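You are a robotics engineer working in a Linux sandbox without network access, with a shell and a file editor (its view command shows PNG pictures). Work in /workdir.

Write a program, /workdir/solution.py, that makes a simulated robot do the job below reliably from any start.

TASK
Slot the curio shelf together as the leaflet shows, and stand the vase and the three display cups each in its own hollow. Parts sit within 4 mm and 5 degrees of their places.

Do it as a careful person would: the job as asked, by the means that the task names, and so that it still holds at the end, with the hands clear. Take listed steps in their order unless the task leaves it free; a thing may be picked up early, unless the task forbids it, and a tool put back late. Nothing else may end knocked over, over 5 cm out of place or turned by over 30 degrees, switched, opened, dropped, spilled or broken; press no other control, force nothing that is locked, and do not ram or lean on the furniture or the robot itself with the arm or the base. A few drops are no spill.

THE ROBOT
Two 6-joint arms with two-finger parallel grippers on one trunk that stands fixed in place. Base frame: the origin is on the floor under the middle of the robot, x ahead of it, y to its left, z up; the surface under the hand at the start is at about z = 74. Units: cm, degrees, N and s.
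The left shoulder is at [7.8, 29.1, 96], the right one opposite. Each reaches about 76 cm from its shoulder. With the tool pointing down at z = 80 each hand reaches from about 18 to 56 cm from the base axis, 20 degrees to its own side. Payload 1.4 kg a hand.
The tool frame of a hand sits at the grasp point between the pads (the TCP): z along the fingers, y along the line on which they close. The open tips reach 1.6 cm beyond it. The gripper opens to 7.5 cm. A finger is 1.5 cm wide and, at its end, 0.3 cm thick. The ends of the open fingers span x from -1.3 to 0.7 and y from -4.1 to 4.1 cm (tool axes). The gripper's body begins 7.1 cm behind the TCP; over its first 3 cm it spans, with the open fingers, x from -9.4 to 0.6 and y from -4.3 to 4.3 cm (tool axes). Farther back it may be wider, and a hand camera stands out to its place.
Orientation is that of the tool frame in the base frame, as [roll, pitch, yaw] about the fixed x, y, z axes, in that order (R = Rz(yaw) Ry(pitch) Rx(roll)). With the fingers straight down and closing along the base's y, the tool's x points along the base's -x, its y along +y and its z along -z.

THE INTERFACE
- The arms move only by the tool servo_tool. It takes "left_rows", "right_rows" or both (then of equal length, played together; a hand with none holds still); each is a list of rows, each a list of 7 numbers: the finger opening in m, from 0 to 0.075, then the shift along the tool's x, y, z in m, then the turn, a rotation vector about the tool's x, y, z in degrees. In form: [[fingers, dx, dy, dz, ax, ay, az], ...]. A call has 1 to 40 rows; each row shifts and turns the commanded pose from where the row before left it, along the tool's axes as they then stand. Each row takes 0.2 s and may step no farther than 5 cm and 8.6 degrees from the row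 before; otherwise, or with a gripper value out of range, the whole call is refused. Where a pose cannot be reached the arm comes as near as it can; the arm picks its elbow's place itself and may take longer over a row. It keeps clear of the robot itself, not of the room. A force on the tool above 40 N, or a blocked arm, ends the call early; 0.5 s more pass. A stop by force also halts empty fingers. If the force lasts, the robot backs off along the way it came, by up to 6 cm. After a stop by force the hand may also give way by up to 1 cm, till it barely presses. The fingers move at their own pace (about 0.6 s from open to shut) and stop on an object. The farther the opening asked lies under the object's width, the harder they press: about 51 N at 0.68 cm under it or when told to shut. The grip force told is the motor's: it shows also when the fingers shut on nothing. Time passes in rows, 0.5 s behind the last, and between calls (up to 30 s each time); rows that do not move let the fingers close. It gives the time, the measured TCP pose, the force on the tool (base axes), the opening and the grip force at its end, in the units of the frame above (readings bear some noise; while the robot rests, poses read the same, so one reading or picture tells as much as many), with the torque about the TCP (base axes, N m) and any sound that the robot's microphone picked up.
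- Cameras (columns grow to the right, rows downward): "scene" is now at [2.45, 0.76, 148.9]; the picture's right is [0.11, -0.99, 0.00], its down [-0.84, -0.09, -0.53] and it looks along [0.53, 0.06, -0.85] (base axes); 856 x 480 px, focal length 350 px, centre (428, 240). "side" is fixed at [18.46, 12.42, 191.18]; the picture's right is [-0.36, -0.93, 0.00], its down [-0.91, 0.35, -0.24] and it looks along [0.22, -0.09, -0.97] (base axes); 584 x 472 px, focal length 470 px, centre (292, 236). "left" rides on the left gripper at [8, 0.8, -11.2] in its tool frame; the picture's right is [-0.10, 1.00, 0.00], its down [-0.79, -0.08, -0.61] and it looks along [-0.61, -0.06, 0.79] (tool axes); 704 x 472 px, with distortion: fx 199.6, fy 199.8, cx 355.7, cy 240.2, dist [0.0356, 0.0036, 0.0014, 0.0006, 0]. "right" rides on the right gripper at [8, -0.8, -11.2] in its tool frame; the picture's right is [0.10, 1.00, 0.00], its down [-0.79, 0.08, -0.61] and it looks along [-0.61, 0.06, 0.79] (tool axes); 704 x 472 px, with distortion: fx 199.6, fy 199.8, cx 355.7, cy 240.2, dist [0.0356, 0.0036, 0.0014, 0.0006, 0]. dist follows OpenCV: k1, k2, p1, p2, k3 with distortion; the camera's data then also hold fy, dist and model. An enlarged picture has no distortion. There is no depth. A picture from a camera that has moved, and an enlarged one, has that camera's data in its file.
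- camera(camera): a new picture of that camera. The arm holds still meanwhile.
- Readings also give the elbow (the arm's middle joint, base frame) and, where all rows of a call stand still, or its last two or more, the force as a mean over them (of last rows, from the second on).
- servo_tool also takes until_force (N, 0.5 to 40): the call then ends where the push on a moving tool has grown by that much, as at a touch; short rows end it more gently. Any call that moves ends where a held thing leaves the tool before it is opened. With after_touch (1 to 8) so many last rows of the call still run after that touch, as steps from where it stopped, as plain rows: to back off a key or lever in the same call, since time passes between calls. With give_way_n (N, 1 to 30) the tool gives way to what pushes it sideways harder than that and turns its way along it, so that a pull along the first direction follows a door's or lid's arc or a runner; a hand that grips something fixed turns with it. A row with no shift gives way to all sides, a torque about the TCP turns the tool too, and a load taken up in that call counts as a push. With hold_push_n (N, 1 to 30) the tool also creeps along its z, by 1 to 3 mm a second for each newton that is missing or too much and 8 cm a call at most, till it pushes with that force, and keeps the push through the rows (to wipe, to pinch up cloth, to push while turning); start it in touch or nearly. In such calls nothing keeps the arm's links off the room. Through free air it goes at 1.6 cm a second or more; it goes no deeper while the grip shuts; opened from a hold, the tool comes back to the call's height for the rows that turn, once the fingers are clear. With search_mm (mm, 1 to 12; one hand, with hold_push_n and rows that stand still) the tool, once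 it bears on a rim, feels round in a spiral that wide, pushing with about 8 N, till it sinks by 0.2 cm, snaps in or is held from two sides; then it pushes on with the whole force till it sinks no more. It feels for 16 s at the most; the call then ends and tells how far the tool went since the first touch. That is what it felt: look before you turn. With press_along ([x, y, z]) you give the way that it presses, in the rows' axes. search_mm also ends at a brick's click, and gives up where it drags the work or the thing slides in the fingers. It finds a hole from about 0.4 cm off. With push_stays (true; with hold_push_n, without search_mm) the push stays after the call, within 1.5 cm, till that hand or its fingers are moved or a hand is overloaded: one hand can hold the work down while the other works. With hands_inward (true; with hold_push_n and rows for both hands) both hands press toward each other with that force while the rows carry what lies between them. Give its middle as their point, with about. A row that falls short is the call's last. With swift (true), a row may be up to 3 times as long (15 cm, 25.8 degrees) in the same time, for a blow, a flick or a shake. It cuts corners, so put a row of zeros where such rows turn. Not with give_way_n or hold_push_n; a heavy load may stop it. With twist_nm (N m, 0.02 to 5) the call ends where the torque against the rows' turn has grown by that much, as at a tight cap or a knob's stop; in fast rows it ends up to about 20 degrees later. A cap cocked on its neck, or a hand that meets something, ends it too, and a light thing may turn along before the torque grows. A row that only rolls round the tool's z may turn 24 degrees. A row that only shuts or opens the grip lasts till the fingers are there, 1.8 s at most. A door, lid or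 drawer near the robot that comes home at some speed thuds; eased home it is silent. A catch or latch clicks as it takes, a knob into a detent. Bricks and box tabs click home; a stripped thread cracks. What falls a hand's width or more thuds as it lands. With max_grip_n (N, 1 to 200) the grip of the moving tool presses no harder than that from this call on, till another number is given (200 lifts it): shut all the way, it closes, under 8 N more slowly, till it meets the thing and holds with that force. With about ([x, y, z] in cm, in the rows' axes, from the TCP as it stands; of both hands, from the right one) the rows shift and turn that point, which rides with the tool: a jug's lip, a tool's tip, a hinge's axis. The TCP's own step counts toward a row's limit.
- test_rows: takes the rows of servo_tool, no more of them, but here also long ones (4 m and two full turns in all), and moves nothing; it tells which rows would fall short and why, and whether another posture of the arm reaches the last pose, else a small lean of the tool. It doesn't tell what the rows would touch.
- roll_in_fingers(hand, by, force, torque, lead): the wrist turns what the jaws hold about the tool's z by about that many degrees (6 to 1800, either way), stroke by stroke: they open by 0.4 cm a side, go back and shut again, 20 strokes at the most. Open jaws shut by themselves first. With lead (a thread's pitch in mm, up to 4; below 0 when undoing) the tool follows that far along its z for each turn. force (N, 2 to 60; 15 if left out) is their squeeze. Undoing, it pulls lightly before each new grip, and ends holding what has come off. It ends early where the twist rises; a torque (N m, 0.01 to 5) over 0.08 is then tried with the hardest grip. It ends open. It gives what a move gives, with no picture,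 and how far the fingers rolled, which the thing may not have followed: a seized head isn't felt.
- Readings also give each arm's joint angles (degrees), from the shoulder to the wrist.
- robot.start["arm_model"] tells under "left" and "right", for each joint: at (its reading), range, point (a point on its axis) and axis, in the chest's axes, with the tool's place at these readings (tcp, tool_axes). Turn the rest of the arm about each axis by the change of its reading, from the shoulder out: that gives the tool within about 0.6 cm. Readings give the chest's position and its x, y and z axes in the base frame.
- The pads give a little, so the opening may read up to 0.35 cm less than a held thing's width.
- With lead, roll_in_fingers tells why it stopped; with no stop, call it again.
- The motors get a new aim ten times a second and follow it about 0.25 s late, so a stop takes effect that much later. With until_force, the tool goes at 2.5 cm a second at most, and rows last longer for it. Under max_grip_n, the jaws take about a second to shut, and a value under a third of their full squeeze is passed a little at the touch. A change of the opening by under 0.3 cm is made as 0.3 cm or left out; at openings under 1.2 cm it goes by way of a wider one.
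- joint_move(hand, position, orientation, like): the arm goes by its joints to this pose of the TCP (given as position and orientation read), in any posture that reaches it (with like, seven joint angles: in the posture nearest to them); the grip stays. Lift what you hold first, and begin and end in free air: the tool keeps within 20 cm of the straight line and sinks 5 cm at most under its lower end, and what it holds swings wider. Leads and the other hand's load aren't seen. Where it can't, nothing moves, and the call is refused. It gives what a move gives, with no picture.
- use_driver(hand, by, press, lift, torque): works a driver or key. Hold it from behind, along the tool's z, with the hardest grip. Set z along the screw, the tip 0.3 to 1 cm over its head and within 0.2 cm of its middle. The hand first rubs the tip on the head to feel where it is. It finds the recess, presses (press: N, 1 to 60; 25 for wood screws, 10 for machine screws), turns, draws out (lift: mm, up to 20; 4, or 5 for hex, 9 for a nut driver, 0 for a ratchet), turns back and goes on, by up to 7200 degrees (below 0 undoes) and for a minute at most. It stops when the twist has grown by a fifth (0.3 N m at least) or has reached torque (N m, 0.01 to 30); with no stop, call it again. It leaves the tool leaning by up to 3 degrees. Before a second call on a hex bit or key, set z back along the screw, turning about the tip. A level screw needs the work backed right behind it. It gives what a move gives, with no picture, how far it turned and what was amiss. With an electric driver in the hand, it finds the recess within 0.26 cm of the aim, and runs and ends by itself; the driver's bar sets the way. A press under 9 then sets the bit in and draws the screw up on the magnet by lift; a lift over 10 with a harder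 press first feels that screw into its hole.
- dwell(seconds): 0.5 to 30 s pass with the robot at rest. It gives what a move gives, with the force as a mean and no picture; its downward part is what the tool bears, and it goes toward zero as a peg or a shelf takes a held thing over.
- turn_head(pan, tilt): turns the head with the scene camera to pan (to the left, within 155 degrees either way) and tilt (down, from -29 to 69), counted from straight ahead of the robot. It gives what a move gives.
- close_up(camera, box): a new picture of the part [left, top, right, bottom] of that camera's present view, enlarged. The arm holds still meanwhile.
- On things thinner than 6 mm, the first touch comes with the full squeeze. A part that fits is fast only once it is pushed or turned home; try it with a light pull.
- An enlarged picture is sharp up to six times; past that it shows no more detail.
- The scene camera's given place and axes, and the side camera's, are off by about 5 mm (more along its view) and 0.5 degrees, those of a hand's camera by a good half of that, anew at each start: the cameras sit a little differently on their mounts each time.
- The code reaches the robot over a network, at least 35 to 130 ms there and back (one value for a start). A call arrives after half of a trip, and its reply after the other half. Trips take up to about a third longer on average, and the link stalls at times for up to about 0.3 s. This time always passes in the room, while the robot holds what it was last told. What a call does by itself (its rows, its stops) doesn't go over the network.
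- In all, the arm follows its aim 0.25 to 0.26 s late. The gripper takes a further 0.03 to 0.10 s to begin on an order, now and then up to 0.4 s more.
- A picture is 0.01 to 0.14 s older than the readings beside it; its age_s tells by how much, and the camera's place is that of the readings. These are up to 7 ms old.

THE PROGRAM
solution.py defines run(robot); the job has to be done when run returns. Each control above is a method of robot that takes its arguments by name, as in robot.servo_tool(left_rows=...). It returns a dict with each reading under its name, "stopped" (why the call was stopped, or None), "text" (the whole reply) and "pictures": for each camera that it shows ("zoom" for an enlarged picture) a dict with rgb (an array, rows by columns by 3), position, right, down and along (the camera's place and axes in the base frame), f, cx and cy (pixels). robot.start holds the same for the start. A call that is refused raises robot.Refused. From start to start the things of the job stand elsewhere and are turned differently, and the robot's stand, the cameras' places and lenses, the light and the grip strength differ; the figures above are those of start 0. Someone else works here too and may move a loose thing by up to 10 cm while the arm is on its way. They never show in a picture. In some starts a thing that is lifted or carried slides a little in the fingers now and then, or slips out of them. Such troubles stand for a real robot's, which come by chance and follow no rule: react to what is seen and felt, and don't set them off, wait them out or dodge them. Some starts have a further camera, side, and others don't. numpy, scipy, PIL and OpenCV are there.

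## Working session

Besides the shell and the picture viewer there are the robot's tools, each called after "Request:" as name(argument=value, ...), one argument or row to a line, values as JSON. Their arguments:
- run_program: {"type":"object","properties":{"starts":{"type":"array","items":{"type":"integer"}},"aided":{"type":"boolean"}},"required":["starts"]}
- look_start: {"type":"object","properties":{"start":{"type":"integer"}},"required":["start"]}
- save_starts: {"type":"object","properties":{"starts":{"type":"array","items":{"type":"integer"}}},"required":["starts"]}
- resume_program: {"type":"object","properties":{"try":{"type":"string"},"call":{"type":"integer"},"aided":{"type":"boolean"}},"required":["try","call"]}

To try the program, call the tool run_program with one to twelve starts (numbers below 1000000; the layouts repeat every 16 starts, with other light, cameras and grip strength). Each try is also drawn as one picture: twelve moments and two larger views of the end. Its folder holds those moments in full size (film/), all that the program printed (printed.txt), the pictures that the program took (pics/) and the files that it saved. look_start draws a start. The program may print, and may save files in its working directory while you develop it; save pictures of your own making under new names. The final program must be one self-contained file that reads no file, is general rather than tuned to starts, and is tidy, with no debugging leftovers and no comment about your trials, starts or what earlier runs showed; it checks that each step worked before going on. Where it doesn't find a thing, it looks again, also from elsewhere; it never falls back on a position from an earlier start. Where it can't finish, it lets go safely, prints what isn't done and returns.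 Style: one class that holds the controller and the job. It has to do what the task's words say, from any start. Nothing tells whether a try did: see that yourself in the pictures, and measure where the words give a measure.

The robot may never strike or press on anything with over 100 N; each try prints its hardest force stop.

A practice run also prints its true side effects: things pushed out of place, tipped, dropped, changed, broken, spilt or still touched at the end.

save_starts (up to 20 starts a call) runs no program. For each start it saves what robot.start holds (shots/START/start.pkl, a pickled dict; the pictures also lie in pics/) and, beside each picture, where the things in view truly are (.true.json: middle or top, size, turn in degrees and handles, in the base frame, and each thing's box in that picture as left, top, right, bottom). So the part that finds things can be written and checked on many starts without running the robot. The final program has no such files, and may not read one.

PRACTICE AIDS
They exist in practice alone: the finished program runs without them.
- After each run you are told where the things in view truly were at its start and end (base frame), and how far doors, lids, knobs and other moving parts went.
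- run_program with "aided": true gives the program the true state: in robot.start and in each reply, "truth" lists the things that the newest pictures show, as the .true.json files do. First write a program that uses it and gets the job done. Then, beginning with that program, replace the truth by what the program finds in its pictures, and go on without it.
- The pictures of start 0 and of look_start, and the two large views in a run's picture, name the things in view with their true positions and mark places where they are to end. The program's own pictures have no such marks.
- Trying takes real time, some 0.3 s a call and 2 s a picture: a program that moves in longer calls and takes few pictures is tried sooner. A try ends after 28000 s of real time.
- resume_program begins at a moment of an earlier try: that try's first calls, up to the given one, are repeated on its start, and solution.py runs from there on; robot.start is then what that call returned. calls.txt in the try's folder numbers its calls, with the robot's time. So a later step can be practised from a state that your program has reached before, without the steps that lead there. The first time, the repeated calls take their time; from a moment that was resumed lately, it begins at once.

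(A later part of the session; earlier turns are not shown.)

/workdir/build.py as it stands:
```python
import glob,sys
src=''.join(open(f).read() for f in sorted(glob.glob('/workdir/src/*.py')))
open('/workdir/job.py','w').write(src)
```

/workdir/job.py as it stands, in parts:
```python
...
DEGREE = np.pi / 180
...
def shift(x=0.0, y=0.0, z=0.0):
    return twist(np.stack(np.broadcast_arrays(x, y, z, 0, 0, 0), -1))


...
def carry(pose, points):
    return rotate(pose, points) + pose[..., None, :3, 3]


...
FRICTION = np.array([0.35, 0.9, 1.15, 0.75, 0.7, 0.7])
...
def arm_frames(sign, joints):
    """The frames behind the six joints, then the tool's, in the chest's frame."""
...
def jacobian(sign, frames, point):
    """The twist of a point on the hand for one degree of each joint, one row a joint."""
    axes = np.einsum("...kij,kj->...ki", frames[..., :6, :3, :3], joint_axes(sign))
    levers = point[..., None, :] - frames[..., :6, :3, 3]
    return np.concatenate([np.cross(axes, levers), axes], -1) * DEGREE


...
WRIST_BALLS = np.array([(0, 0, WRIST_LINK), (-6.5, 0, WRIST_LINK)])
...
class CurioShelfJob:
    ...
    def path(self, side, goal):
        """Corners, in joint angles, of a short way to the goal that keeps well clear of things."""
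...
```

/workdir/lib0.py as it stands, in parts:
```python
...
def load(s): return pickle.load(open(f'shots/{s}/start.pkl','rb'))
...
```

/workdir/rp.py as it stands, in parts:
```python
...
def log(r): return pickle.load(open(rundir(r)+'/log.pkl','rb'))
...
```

View /workdir/v/a.png

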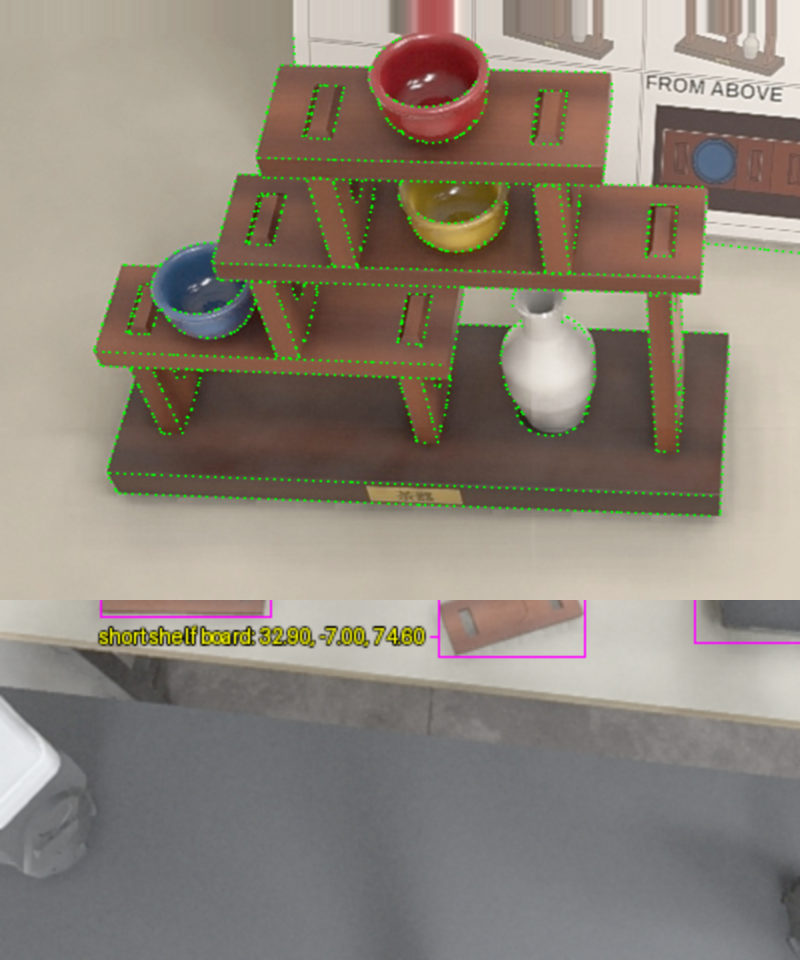

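```bash
cd /workdir && python - <<'E'
import cv2,numpy as np
a=cv2.imread('runs/021_start44/film/00_0s.png'); print(a.shape)
h,w=a.shape[:2]; b=(255*(a[h*2//3:,w//5:w*4//5]/255.)**.5).astype('uint8'); cv2.imwrite('v/a.png',cv2.resize(b,None,fx=2,fy=2))
from job import *
np.set_printoptions(precision=1,suppress=True)
for q in ([96.0, -18.4, 109.0, 76.3, 148.2, -52.7],[85.2, -16.0, 102.3, 77.5, 140.8, -43.1],[94.7, -11.9, 92.1, 87.0, 142.4, -26.2]):
    F=shift(z=96)@arm_frames(1,np.array(q)); print(F[2:,:3,3].tolist().__repr__()[:0],*F[2:,:3,3],carry(F[3],WRIST_BALLS)[1])
E
python - <<'E'
import pickle,sys; sys.path.insert(0,'/workdir')
from lib0 import load
s=load(0); print([k for k in s]); print(s['arm_model'].keys()); print(s['text'][:1500] if 'text' in s else '')
E
```

```text
(400, 640, 3)
 [  6.7  36.3 121.1] [  4.1  11.9 126.8] [  3.9  10.2 119.6] [  3.9  10.2 119.6] [ 19.9   9.7 113.3] [  3.3   3.9 121.1]
 [  5.6  35.3 121.4] [  7.6  11.3 128.9] [  7.7   9.2 121.8] [  7.7   9.2 121.8] [ 22.4  11.2 113. ] [  8.3   3.  123.7]
 [  6.3  33.4 121.8] [  4.4  10.4 131.9] [  4.3   8.8 124.7] [  4.3   8.8 124.7] [ 18.7   9.4 115.4] [  3.7   2.4 126.1]
['stopped', 'text', 'time', 'left_position', 'left_orientation', 'left_wrist_force', 'left_moment', 'left_width', 'left_gripper_force', 'left_joint angles', 'left_elbow', 'right_position', 'right_orientation', 'right_wrist_force', 'right_moment', 'right_width', 'right_gripper_force', 'right_joint angles', 'right_elbow', 'chest position', 'chest axes', 'head pan, tilt', 'pictures', 'arm_model']
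dict_keys(['left', 'right'])
time: 0.0
left_position: [29.33, 16.26, 100.73]
left_orientation: [179.7, 0.5, 179.5]
left_wrist_force: [0.2, 0.4, -0.3]
left_moment: [0.0, 0.0, 0.0]
left_width: 7.5
left_gripper_force: 0.1
left_joint angles: [26.7, 8.2, 0.0, 89.5, 82.0, 90.5, 26.2]
left_elbow: [11.2, 27.4, 122.1]
right_position: [28.69, -42.78, 98.78]
right_orientation: [-179.7, -0.4, 179.5]
right_wrist_force: [0.5, 0.0, -0.2]
right_moment: [0.01, -0.01, -0.02]
right_width: 7.5
right_gripper_force: 0.0
right_joint angles: [-25.0, 6.2, 0.0, 96.3, 77.7, 90.5, -24.6]
right_elbow: [10.41, -32.09, 122.2]
chest position: [-0.0, -0.01, 96.01]
chest axes: [[1.0, 0.0, 0.0], [0.0, 1.0, 0.0], [0.0, 0.0, 1.0]]
head pan, tilt: [6.2, 57.9]
```

View /workdir/v/a.png

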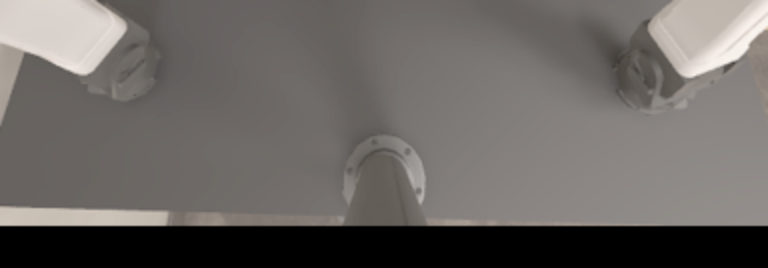

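```bash
cd /workdir && cat > ins.py <<'E'
"""insertion attempts: aligned miss -> outcomes"""
import sys,glob,re,numpy as np
tot={}
for d in [d for a in sys.argv[1:] if a[0]!='-' for d in sorted(glob.glob('/workdir/runs/%s*'%a))]:
    T=open(d+'/log.txt').read()
    for m in re.finditer(r'\[(\d+) \d+s\] PLACE (\w+) ([\w ]+?) on plinth\n(.*?)(placed real|NOT IN|Setback)',T,re.S):
        name=re.sub(r' \d','',m[3]); L=re.findall(r'(?:err (\[.*?\]).*?)?\n +miss ([\d.]+) above (\[.*?\]) lean ([\d.]+) +at (\[.*?\])|(wiggle|press)',m[4])
        f=lambda s:np.array(s.strip('[]').split(),float)
        ok=m[5][0]=='p'; w=m[4].count('wiggle')+m[4].count('press'); t=tot.setdefault(name.split()[-1] if 'tall' not in name else 'tall',[0,0,0,0]); t[0 if ok and not w else 1 if ok else 2]+=1; t[3]+=len(L)
        if (w or not ok) and '-q' not in sys.argv:
            k=max([i for i,l in enumerate(L) if not l[5] and f(l[2]).min()>(1.6 if 'cup' not in name and 'vase' not in name else .55)]+[0])
            c=lambda v:','.join(('%.2f'%x).replace('0.','.') for x in v)
            print(d[-2:],m[1],m[2][0],name,'OK' if ok else 'FAIL','|'.join(l[5][0] if l[5] else 'h%s@%s'%(c(f(l[2])),c(f(l[4])))+(' e%s'%c(f(l[0])) if l[0] and i==0 else '') for i,l in enumerate(L[k:])))
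print({k:'direct %d, worked in %d, failed %d, looks/try %.1f'%(*v[:3],v[3]/sum(v[:3])) for k,v in tot.items()})
E
python ins.py 021 | grep -v "^46 3"
```

```text
32 149 r medium board OK h1.85,1.79@.03,-.08 e-.09,-.01,.04|h.33,.66@-.01,-.03|w|h.01,.41@.08,-.09|w|h.03,.49@.11,-.21|h.00,.01@.01,-.01
32 399 r short upright FAIL h2.37,2.04@-.14,.24 e-.05,.00,-.05|h1.51,1.10@-.02,.38
33 63 r short upright OK h3.60,3.59@-.06,-.43 e-.04,-.01,-.00|h1.52,1.53@.17,-.08|h1.50,1.51@.07,-.01|h.55,.54@-.07,.06|w|h.10,.05@-.05,.11|h.01,.00@-.02,-.01
33 148 r medium board OK h2.08,2.11@.06,-.01 e.02,.04,-.00|h.04,.32@.05,-.03|w|h.01,.43@.03,-.04|w|h.01,.49@.06,-.07|h.02,.02@.01,-.01
36 143 r medium board OK h2.01,2.09@.05,.02 e-.05,.00,-.05|h1.42,1.03@.14,-.01|w|h.37,.01@.02,.14|w|h.47,.05@.05,.14|h.00,-.01@.03,.01
39 23 r short upright FAIL h1.84,1.83@-.00,.09 e-.13,-.15,.04|h1.48,1.40@-.15,.39
39 424 l short board OK h1.89,1.93@.02,-.01 e.08,-.09,-.09|h1.25,1.06@-.09,-.08|w|h.11,.08@-.15,.02|h.01,-.01@.00,.04
41 246 l short upright FAIL h1.89,1.93@.03,-.06 e.03,-.27,-.09|h1.17,1.12@.04,.35|w|h1.23,1.14@.03,.64
41 265 l short upright FAIL h2.07,2.05@-.07,-.03 e-.05,-.27,-.13|h.14,.10@-.00,-.58
41 445 l short upright OK h2.05,2.10@.04,-.03 e.03,.02,-.05|h.35,.32@.04,.13|w|h.05,.14@-.03,.11|h.00,.01@-.02,-.01
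41 478 r short upright FAIL h1.97,1.99@.05,.02 e-.16,-.18,-.03|h.44,.47@.07,-.06|w|h-.08,.11@.03,-.27
41 491 r short upright FAIL h2.85,2.81@.08,-.03 e-.03,-.15,.02|h.77,.70@.06,-.18|w|h-.07,.07@.06,-.27
41 550 r short board OK h2.03,2.01@-.04,.04 e-.06,-.07,-.08|h.30,.51@.03,-.03|w|h.06,.25@-.01,-.03|h-.01,-.04@-.00,-.04
43 73 r tall upright OK h1.93,1.93@-.01,.02 e-.01,-.00,.03|h1.14,1.11@-.09,-.13|w|h.03,.04@-.07,-.00|h.00,.00@.00,.01
43 351 r short upright FAIL h1.94,1.92@.42,-.28 e-.07,.12,.02|h1.31,1.65@.59,-.63
44 75 r tall upright FAIL h2.20,2.21@.09,.06 e.38,.16,-.10|h1.24,1.42@.24,-.17
44 89 r tall upright OK h1.73,1.90@.16,.60 e.21,.10,.50|w|h.19,.30@-.03,.24|h.06,.07@-.01,-.00
44 270 l medium board OK h1.89,1.95@.08,-.03 e-.00,-.06,.02|h.43,1.13@-.02,.03|w|h.02,.14@.07,.02|h.02,.02@.04,-.03
44 510 l short upright FAIL h2.02,2.02@-.05,.09 e-.06,-.10,.01|h1.35,1.35@.05,.45
44 521 l short upright FAIL h1.84,1.84@.07,.09 e.04,-.08,.03|h1.57,1.50@-.59,.82
44 534 l short upright FAIL h1.92,1.94@-.01,.06 e.01,-.05,.01|h1.33,1.34@-.26,.49
44 544 l short upright FAIL h1.98,1.99@-.09,.10 e.02,-.02,-.04|h1.20,1.19@-.82,.26
46 85 r tall upright FAIL h1.77,1.75@.02,.02 e.11,-.52,.36|h.67,.72@.11,-.14|w|h.50,.59@.05,-.24
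46 98 r tall upright OK h1.86,1.89@-.09,.04 e.07,-.23,.27|h.35,.44@.04,.21|w|h.56,.63@.08,-.11|w|h.48,.56@.05,.02|h.02,.02@.01,-.02
46 207 l vase FAIL h.91,.91@.01,.06 e-.00,.01,.01|h.52,.52@-.06,.17|h.27,.27@-.09,.11|h.33,.33@-.25,-.02
46 281 l long board FAIL h1.97,2.01@-.04,.00 e.02,-.17,-.01|h1.31,.01@-.04,-.11|w|h1.09,.03@-.22,-.02|w|h1.02,.00@-.28,-.04
{'upright': 'direct 33, worked in 2, failed 11, looks/try 4.9', 'tall': 'direct 5, worked in 4, failed 2, looks/try 6.0', 'board': 'direct 13, worked in 6, failed 5, looks/try 5.6', 'cup': 'direct 18, worked in 0, failed 0, looks/try 4.5', 'vase': 'direct 7, worked in 0, failed 1, looks/try 4.8'}
```

```bash
cd /workdir && cat > t26.py <<'E'
from rp import *
D=[]
for d in sorted(glob.glob('runs/021*')):
    L=[e for e in log(d[5:]) if 'pics' in e]
    for p,e in zip(L,L[1:]):
        side,name=e['args'][:2]
        if p['args'][:2]!=(side,name) or e['state']['parent'][name]==side or p['state']['parent'][name]==side or e['n']-p['n']>3: continue
        a,b=p['state']['arms'][side],e['state']['arms'][side]; fa,fb=arm_frames(a.sign,a.joints),arm_frames(a.sign,b.joints); mv=(inv(fa[-1])@fb[-1])[:3,3]
        if not 3.5<mv[2]<5.5 or norm(mv[:2])>1.2: continue
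        want=b.command-a.command-FRICTION*(b.way-a.way); err=b.joints-a.joints-want; J=jacobian(a.sign,fb,fb[-1][:3,3])
        D.append(np.r_[want,b.way-a.way,err,norm(J[:,:3],axis=1),(err@J)[:3]])
D=np.array(D); print(len(D),'tcp err rms',np.sqrt((D[:,24:]**2).mean(0)))
for k in range(6):
    f=np.abs(D[:,6+k])>1; s=np.sign(D[:,k]); e=D[:,12+k]*s
    print('j%d lever %.2f | flipped %d mean %.2f sd %.2f | same %d mean %.2f sd %.2f'%(k+1,D[:,18+k].mean(),f.sum(),e[f].mean(),e[f].std(),(~f).sum(),e[~f].mean(),e[~f].std()), '| small same mean %.2f sd %.2f'%(e[~f&(np.abs(D[:,k])<1.5)].mean(),e[~f&(np.abs(D[:,k])<1.5)].std()))
E
python t26.py 2>&1 | grep -v Warn | grep -v "^  "
```

```text
139 tcp err rms [0.15 0.1  0.19]
j1 lever 0.74 | flipped 10 mean -0.09 sd 0.14 | same 129 mean -0.00 sd 0.15 | small same mean -0.01 sd 0.16
j2 lever 0.73 | flipped 9 mean -0.23 sd 0.57 | same 130 mean -0.13 sd 0.21 | small same mean 0.05 sd 0.17
j3 lever 0.78 | flipped 16 mean 0.41 sd 0.65 | same 123 mean -0.02 sd 0.30 | small same mean 0.08 sd 0.22
j4 lever 0.39 | flipped 6 mean -0.30 sd 0.40 | same 133 mean -0.02 sd 0.37 | small same mean 0.16 sd 0.18
j5 lever 0.29 | flipped 12 mean -0.06 sd 0.28 | same 127 mean 0.07 sd 0.19 | small same mean 0.07 sd 0.18
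j6 lever 0.08 | flipped 18 mean 0.15 sd 0.21 | same 121 mean 0.03 sd 0.25 | small same mean 0.02 sd 0.13
```

```bash
cd /workdir && cat > t23.py <<'E'
from rp import *
D=[]
for d in sorted(glob.glob('runs/021*'))+sorted(glob.glob('runs/020*')):
    try: L=[e for e in log(d[5:]) if 'pics' in e]
    except Exception: continue
    def f(e):
        side=e['args'][0]; a=e['state']['arms'][side]; r=e['state']['reading']; fr=arm_frames(a.sign,a.joints); J=jacobian(a.sign,fr,fr[-1][:3,3])/DEGREE
        return a.joints,a.command-a.joints,J[:,:3]@np.array(r[side+'_wrist_force'])/100+J[:,3:]@np.array(r[side+'_moment'])
    for p,e in zip(L,L[1:]):
        if p['args'][0]!=e['args'][0]: continue
        a,b=f(p),f(e)
        if np.abs(a[0]-b[0]).max()<8: D.append(np.r_[b[1]-a[1],b[2]-a[2]])
D=np.array(D); print(len(D))
import matplotlib; matplotlib.use('Agg')
E
sed -i '$d' t23.py; cat >> t23.py <<'E'
im=np.full((600,900,3),255,np.uint8)
for k in range(6):
    x,y=D[:,k],D[:,6+k]; sx,sy=np.percentile(np.abs(x),99.5),np.percentile(np.abs(y),99.5); o=np.array([k%3*300+150,k//3*300+150])
    for u,v in zip(x/sx,y/sy): cv2.circle(im,(int(o[0]+u*130),int(o[1]-v*130)),1,(0,0,0),-1)
    cv2.putText(im,'j%d %.1fdeg %.2fNm'%(k+1,sx,sy),(o[0]-140,o[1]+140),0,.5,(0,0,255),1)
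cv2.imwrite('v/a.png',im)
E
python t23.py
```

```text
1007
```

View /workdir/v/a.png

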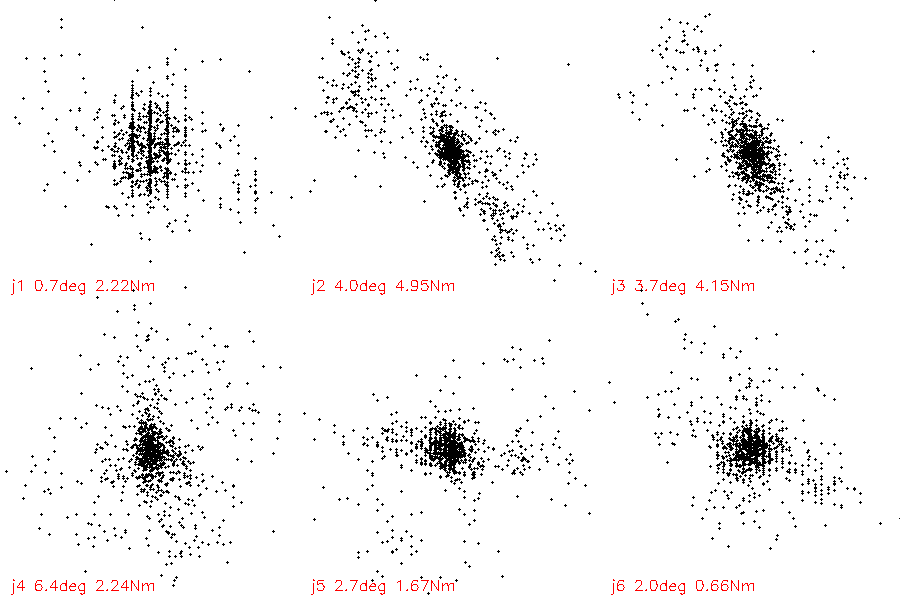

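```bash
cd /workdir; ls; wc -l src/*.py
```

```text
__pycache__
build.py
dbg.py
dev.py
dev_solution.py
devjob.py
dry.py
e1.py
e2.py
ed1.py
ed2.py
ed3.py
ev.py
ev2.py
exp1.py
ins.py
job.py
kin.py
lib0.py
mont.py
pics
plan_view.py
reach.py
rp.py
runs
seq.py
shots
sl.py
solution.py
src
src_v1
src_v2
start0
sub.py
sweep.npy
t1.py
t10.py
t11.py
t12.py
t13.py
t14.py
t15.py
t16.py
t17.py
t18.py
t19.py
t2.py
t20.py
t21.py
t22.py
t23.py
t24.py
t25.py
t26.py
t3.py
t4.py
t5.py
t6.py
t7.py
t8.py
t9.py
tc.py
tk.py
tl.py
tl2.py
tr.py
ts.py
v
vis.py
  180 src/a_geometry.py
  360 src/b_shapes.py
  134 src/c_vision.py
  455 src/e_world.py
  163 src/f_arms.py
  156 src/g_plan.py
  309 src/h_job.py
 1757 total
```

```bash
cd /workdir; cat src/a_geometry.py
```

```text
"""Slots the curio shelf together and stands the vase and the cups in their hollows.

Lengths are in cm and joint angles in degrees. A pose is a 4 x 4 matrix; a twist is a
shift followed by a rotation vector in radians. Most helpers also take stacks of them.
"""
from contextlib import suppress
from itertools import pairwise, product
from types import SimpleNamespace

import cv2
import numpy as np
from numpy.linalg import inv, norm
from scipy.linalg import block_diag
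from scipy.spatial import ConvexHull
from scipy.spatial.transform import Rotation

# ---------------------------------------------------------------------------- geometry

X, Y, Z = np.eye(3)
SAME = np.eye(4)
DEGREE = np.pi / 180
TABLE = 74.0


def unit(v):
    return v / np.maximum(norm(v, axis=-1, keepdims=True), 1e-12)


def dot(a, b):
    return (a * b).sum(-1)


def twist(v):
    v = np.array(v, float)
    pose = np.tile(SAME, v.shape[:-1] + (1, 1))
    turns = Rotation.from_rotvec(v[..., 3:].reshape(-1, 3)).as_matrix()
    pose[..., :3, :3] = turns.reshape(v.shape[:-1] + (3, 3))
    pose[..., :3, 3] = v[..., :3]
    return pose


def untwist(pose):
    turns = Rotation.from_matrix(pose[..., :3, :3].reshape(-1, 3, 3)).as_rotvec()
    return np.concatenate([pose[..., :3, 3], turns.reshape(pose.shape[:-2] + (3,))], -1)


def nudged(pose, v):
    """The pose after a twist about its own origin, along the axes in which it is given."""
    moved = twist(v + np.zeros(pose.shape[:-2] + (6,)))
    moved[..., :3, :3] = moved[..., :3, :3] @ pose[..., :3, :3]
    moved[..., :3, 3] += pose[..., :3, 3]
    return moved


def offset(start, end):
    """The twist that nudges one pose to another."""
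    step = end @ inv(start)
    step[..., :3, 3] = end[..., :3, 3] - start[..., :3, 3]
    return untwist(step)


def shift(x=0.0, y=0.0, z=0.0):
    return twist(np.stack(np.broadcast_arrays(x, y, z, 0, 0, 0), -1))


def turn(axis, degrees):
    return twist(np.multiply.outer(np.radians(degrees), np.r_[0, 0, 0, axis]))


def frame(axes, origin):
    """The pose with these columns, made exactly orthogonal."""
    u, _, v = np.linalg.svd(axes)
    return np.vstack([np.c_[u @ v, origin], SAME[3]])


def rotate(pose, vectors):
    return vectors @ np.swapaxes(pose[..., :3, :3], -1, -2)


def carry(pose, points):
    return rotate(pose, points) + pose[..., None, :3, 3]


def heading(pose):
    return np.degrees(np.arctan2(pose[..., 1, 0], pose[..., 0, 0]))


def lean(pose):
    return np.degrees(np.arccos(np.clip(pose[..., 2, 2], -1, 1)))


def spread(shifts, degrees):
    """The covariance of a twist with these standard deviations."""
    return np.diag(np.r_[np.ones(3) * shifts, np.ones(3) * degrees * DEGREE] ** 2 + 1e-10)


def levered(covariance, lever):
    """The covariance of the same twists, told about a point this far from their centre."""
    change = np.eye(6)
    change[:3, 3:] = np.cross(np.eye(3), lever).T
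    return change @ covariance @ change.T


# ---------------------------------------------------------------------------- the arms

SIDES = {"left": 1, "right": -1}
OTHER = {"left": "right", "right": "left"}
LOWEST = np.array([-148, -88, 2, -88, 2, -118.0])
HIGHEST = np.array([173, 118, 175, 88, 178, 118.0])
COMMAND_RANGE = LOWEST + [1, 1, 15, 1, 1, 1], HIGHEST - 1
PARKED = np.array([0, -10, 75, 50, 90, 0.0])
UPPER_ARM, FOREARM, ELBOW_BEND = 26.4, 25.22, 13.76
LEAST_BEND = 9
WRIST_LINK = 7.4
WRIST_TO_TOOL = np.array([4.32, 0, 16.68])
FRICTION = np.array([0.35, 0.9, 1.15, 0.75, 0.7, 0.7])
RUN_UP = np.array([1.0, 1.0, 2.0, 2.0, 2.0, 2.0])
HAND_CENTRE = np.array([-4, 0, -12.0])


def joint_axes(sign):
    return np.array([-sign * Z, Y, Y, Y, -sign * X, -sign * Z])


def arm_frames(sign, joints):
    """The frames behind the six joints, then the tool's, in the chest's frame."""
    links = [shift(6, 30 * sign), shift(2), shift(z=UPPER_ARM),
             turn(Y, -ELBOW_BEND) @ shift(z=FOREARM) @ turn(Y, ELBOW_BEND),
             shift(z=WRIST_LINK) @ turn(X, 90 * sign), SAME]
    frames = [SAME]
    for k, axis in enumerate(joint_axes(sign)):
        frames.append(frames[-1] @ links[k] @ turn(axis, joints[..., k]))
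    return np.stack(frames[1:] + [frames[-1] @ shift(*WRIST_TO_TOOL)], -3)


def arm_joints(sign, tool, least_bend):
    """The joint angles for a tool pose in the chest's frame, and the reach left over."""
    x, z = tool[..., :3, 0], tool[..., :3, 2]
    wrist = tool[..., :3, 3] - tool[..., :3, :3] @ WRIST_TO_TOOL - [6, 30 * sign, 0]
    outward = unit(wrist * [1, 1, 0])
    across = np.cross(Z, outward)
    pitch = np.arctan2(dot(z, outward), z[..., 2]) % (2 * np.pi)
    link = np.sin(pitch)[..., None] * outward + np.cos(pitch)[..., None] * Z
    unrolled = np.cross(across, link)
    out = dot(wrist, outward) - 2 - WRIST_LINK * np.sin(pitch)
    up = wrist[..., 2] - WRIST_LINK * np.cos(pitch)
    span = np.hypot(out, up)
    bend = np.arccos(np.clip((span ** 2 - UPPER_ARM ** 2 - FOREARM ** 2)
                             / (2 * UPPER_ARM * FOREARM), -1, np.cos(least_bend * DEGREE)))
    shoulder = np.arctan2(out, up) - np.arctan2(FOREARM * np.sin(bend),
                                                UPPER_ARM + FOREARM * np.cos(bend))
    elbow = bend + ELBOW_BEND * DEGREE
    joints = [-sign * np.arctan2(outward[..., 1], outward[..., 0]), shoulder, elbow,
              pitch - shoulder - elbow, np.arccos(np.clip(-sign * dot(z, across), -1, 1)),
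              -sign * np.arctan2(dot(np.cross(unrolled, x), z), dot(unrolled, x))]
    return np.degrees(np.stack(joints, -1)), UPPER_ARM + FOREARM - span


def jacobian(sign, frames, point):
    """The twist of a point on the hand for one degree of each joint, one row a joint."""
    axes = np.einsum("...kij,kj->...ki", frames[..., :6, :3, :3], joint_axes(sign))
    levers = point[..., None, :] - frames[..., :6, :3, 3]
    return np.concatenate([np.cross(axes, levers), axes], -1) * DEGREE


def paced(sign, corners, speed):
    """Joint angles, one set a row, that ease along a line with these corners."""
    dense = np.vstack([np.linspace(a, b, 8, endpoint=False) for a, b in pairwise(corners)]
                      + [corners[-1]])
    tools = arm_frames(sign, dense)[:, -1]
    steps = offset(tools[:-1], tools[1:])
    effort = np.max([norm(steps[:, :3], axis=1), norm(steps[:, 3:], axis=1) / (1.9 * DEGREE),
                     np.abs(np.diff(dense, axis=0)).max(1) / 2.5], 0)
    effort = np.r_[0, np.cumsum(effort + 1e-9)]
    rows = np.arange(1, int(effort[-1] / speed) + 5)
    pace = np.minimum(np.minimum(rows / 2, rows[::-1] / 4), 1)
    return np.stack([np.interp(np.cumsum(pace) / pace.sum() * effort[-1], effort, angles)
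                     for angles in dense.T], 1)
```

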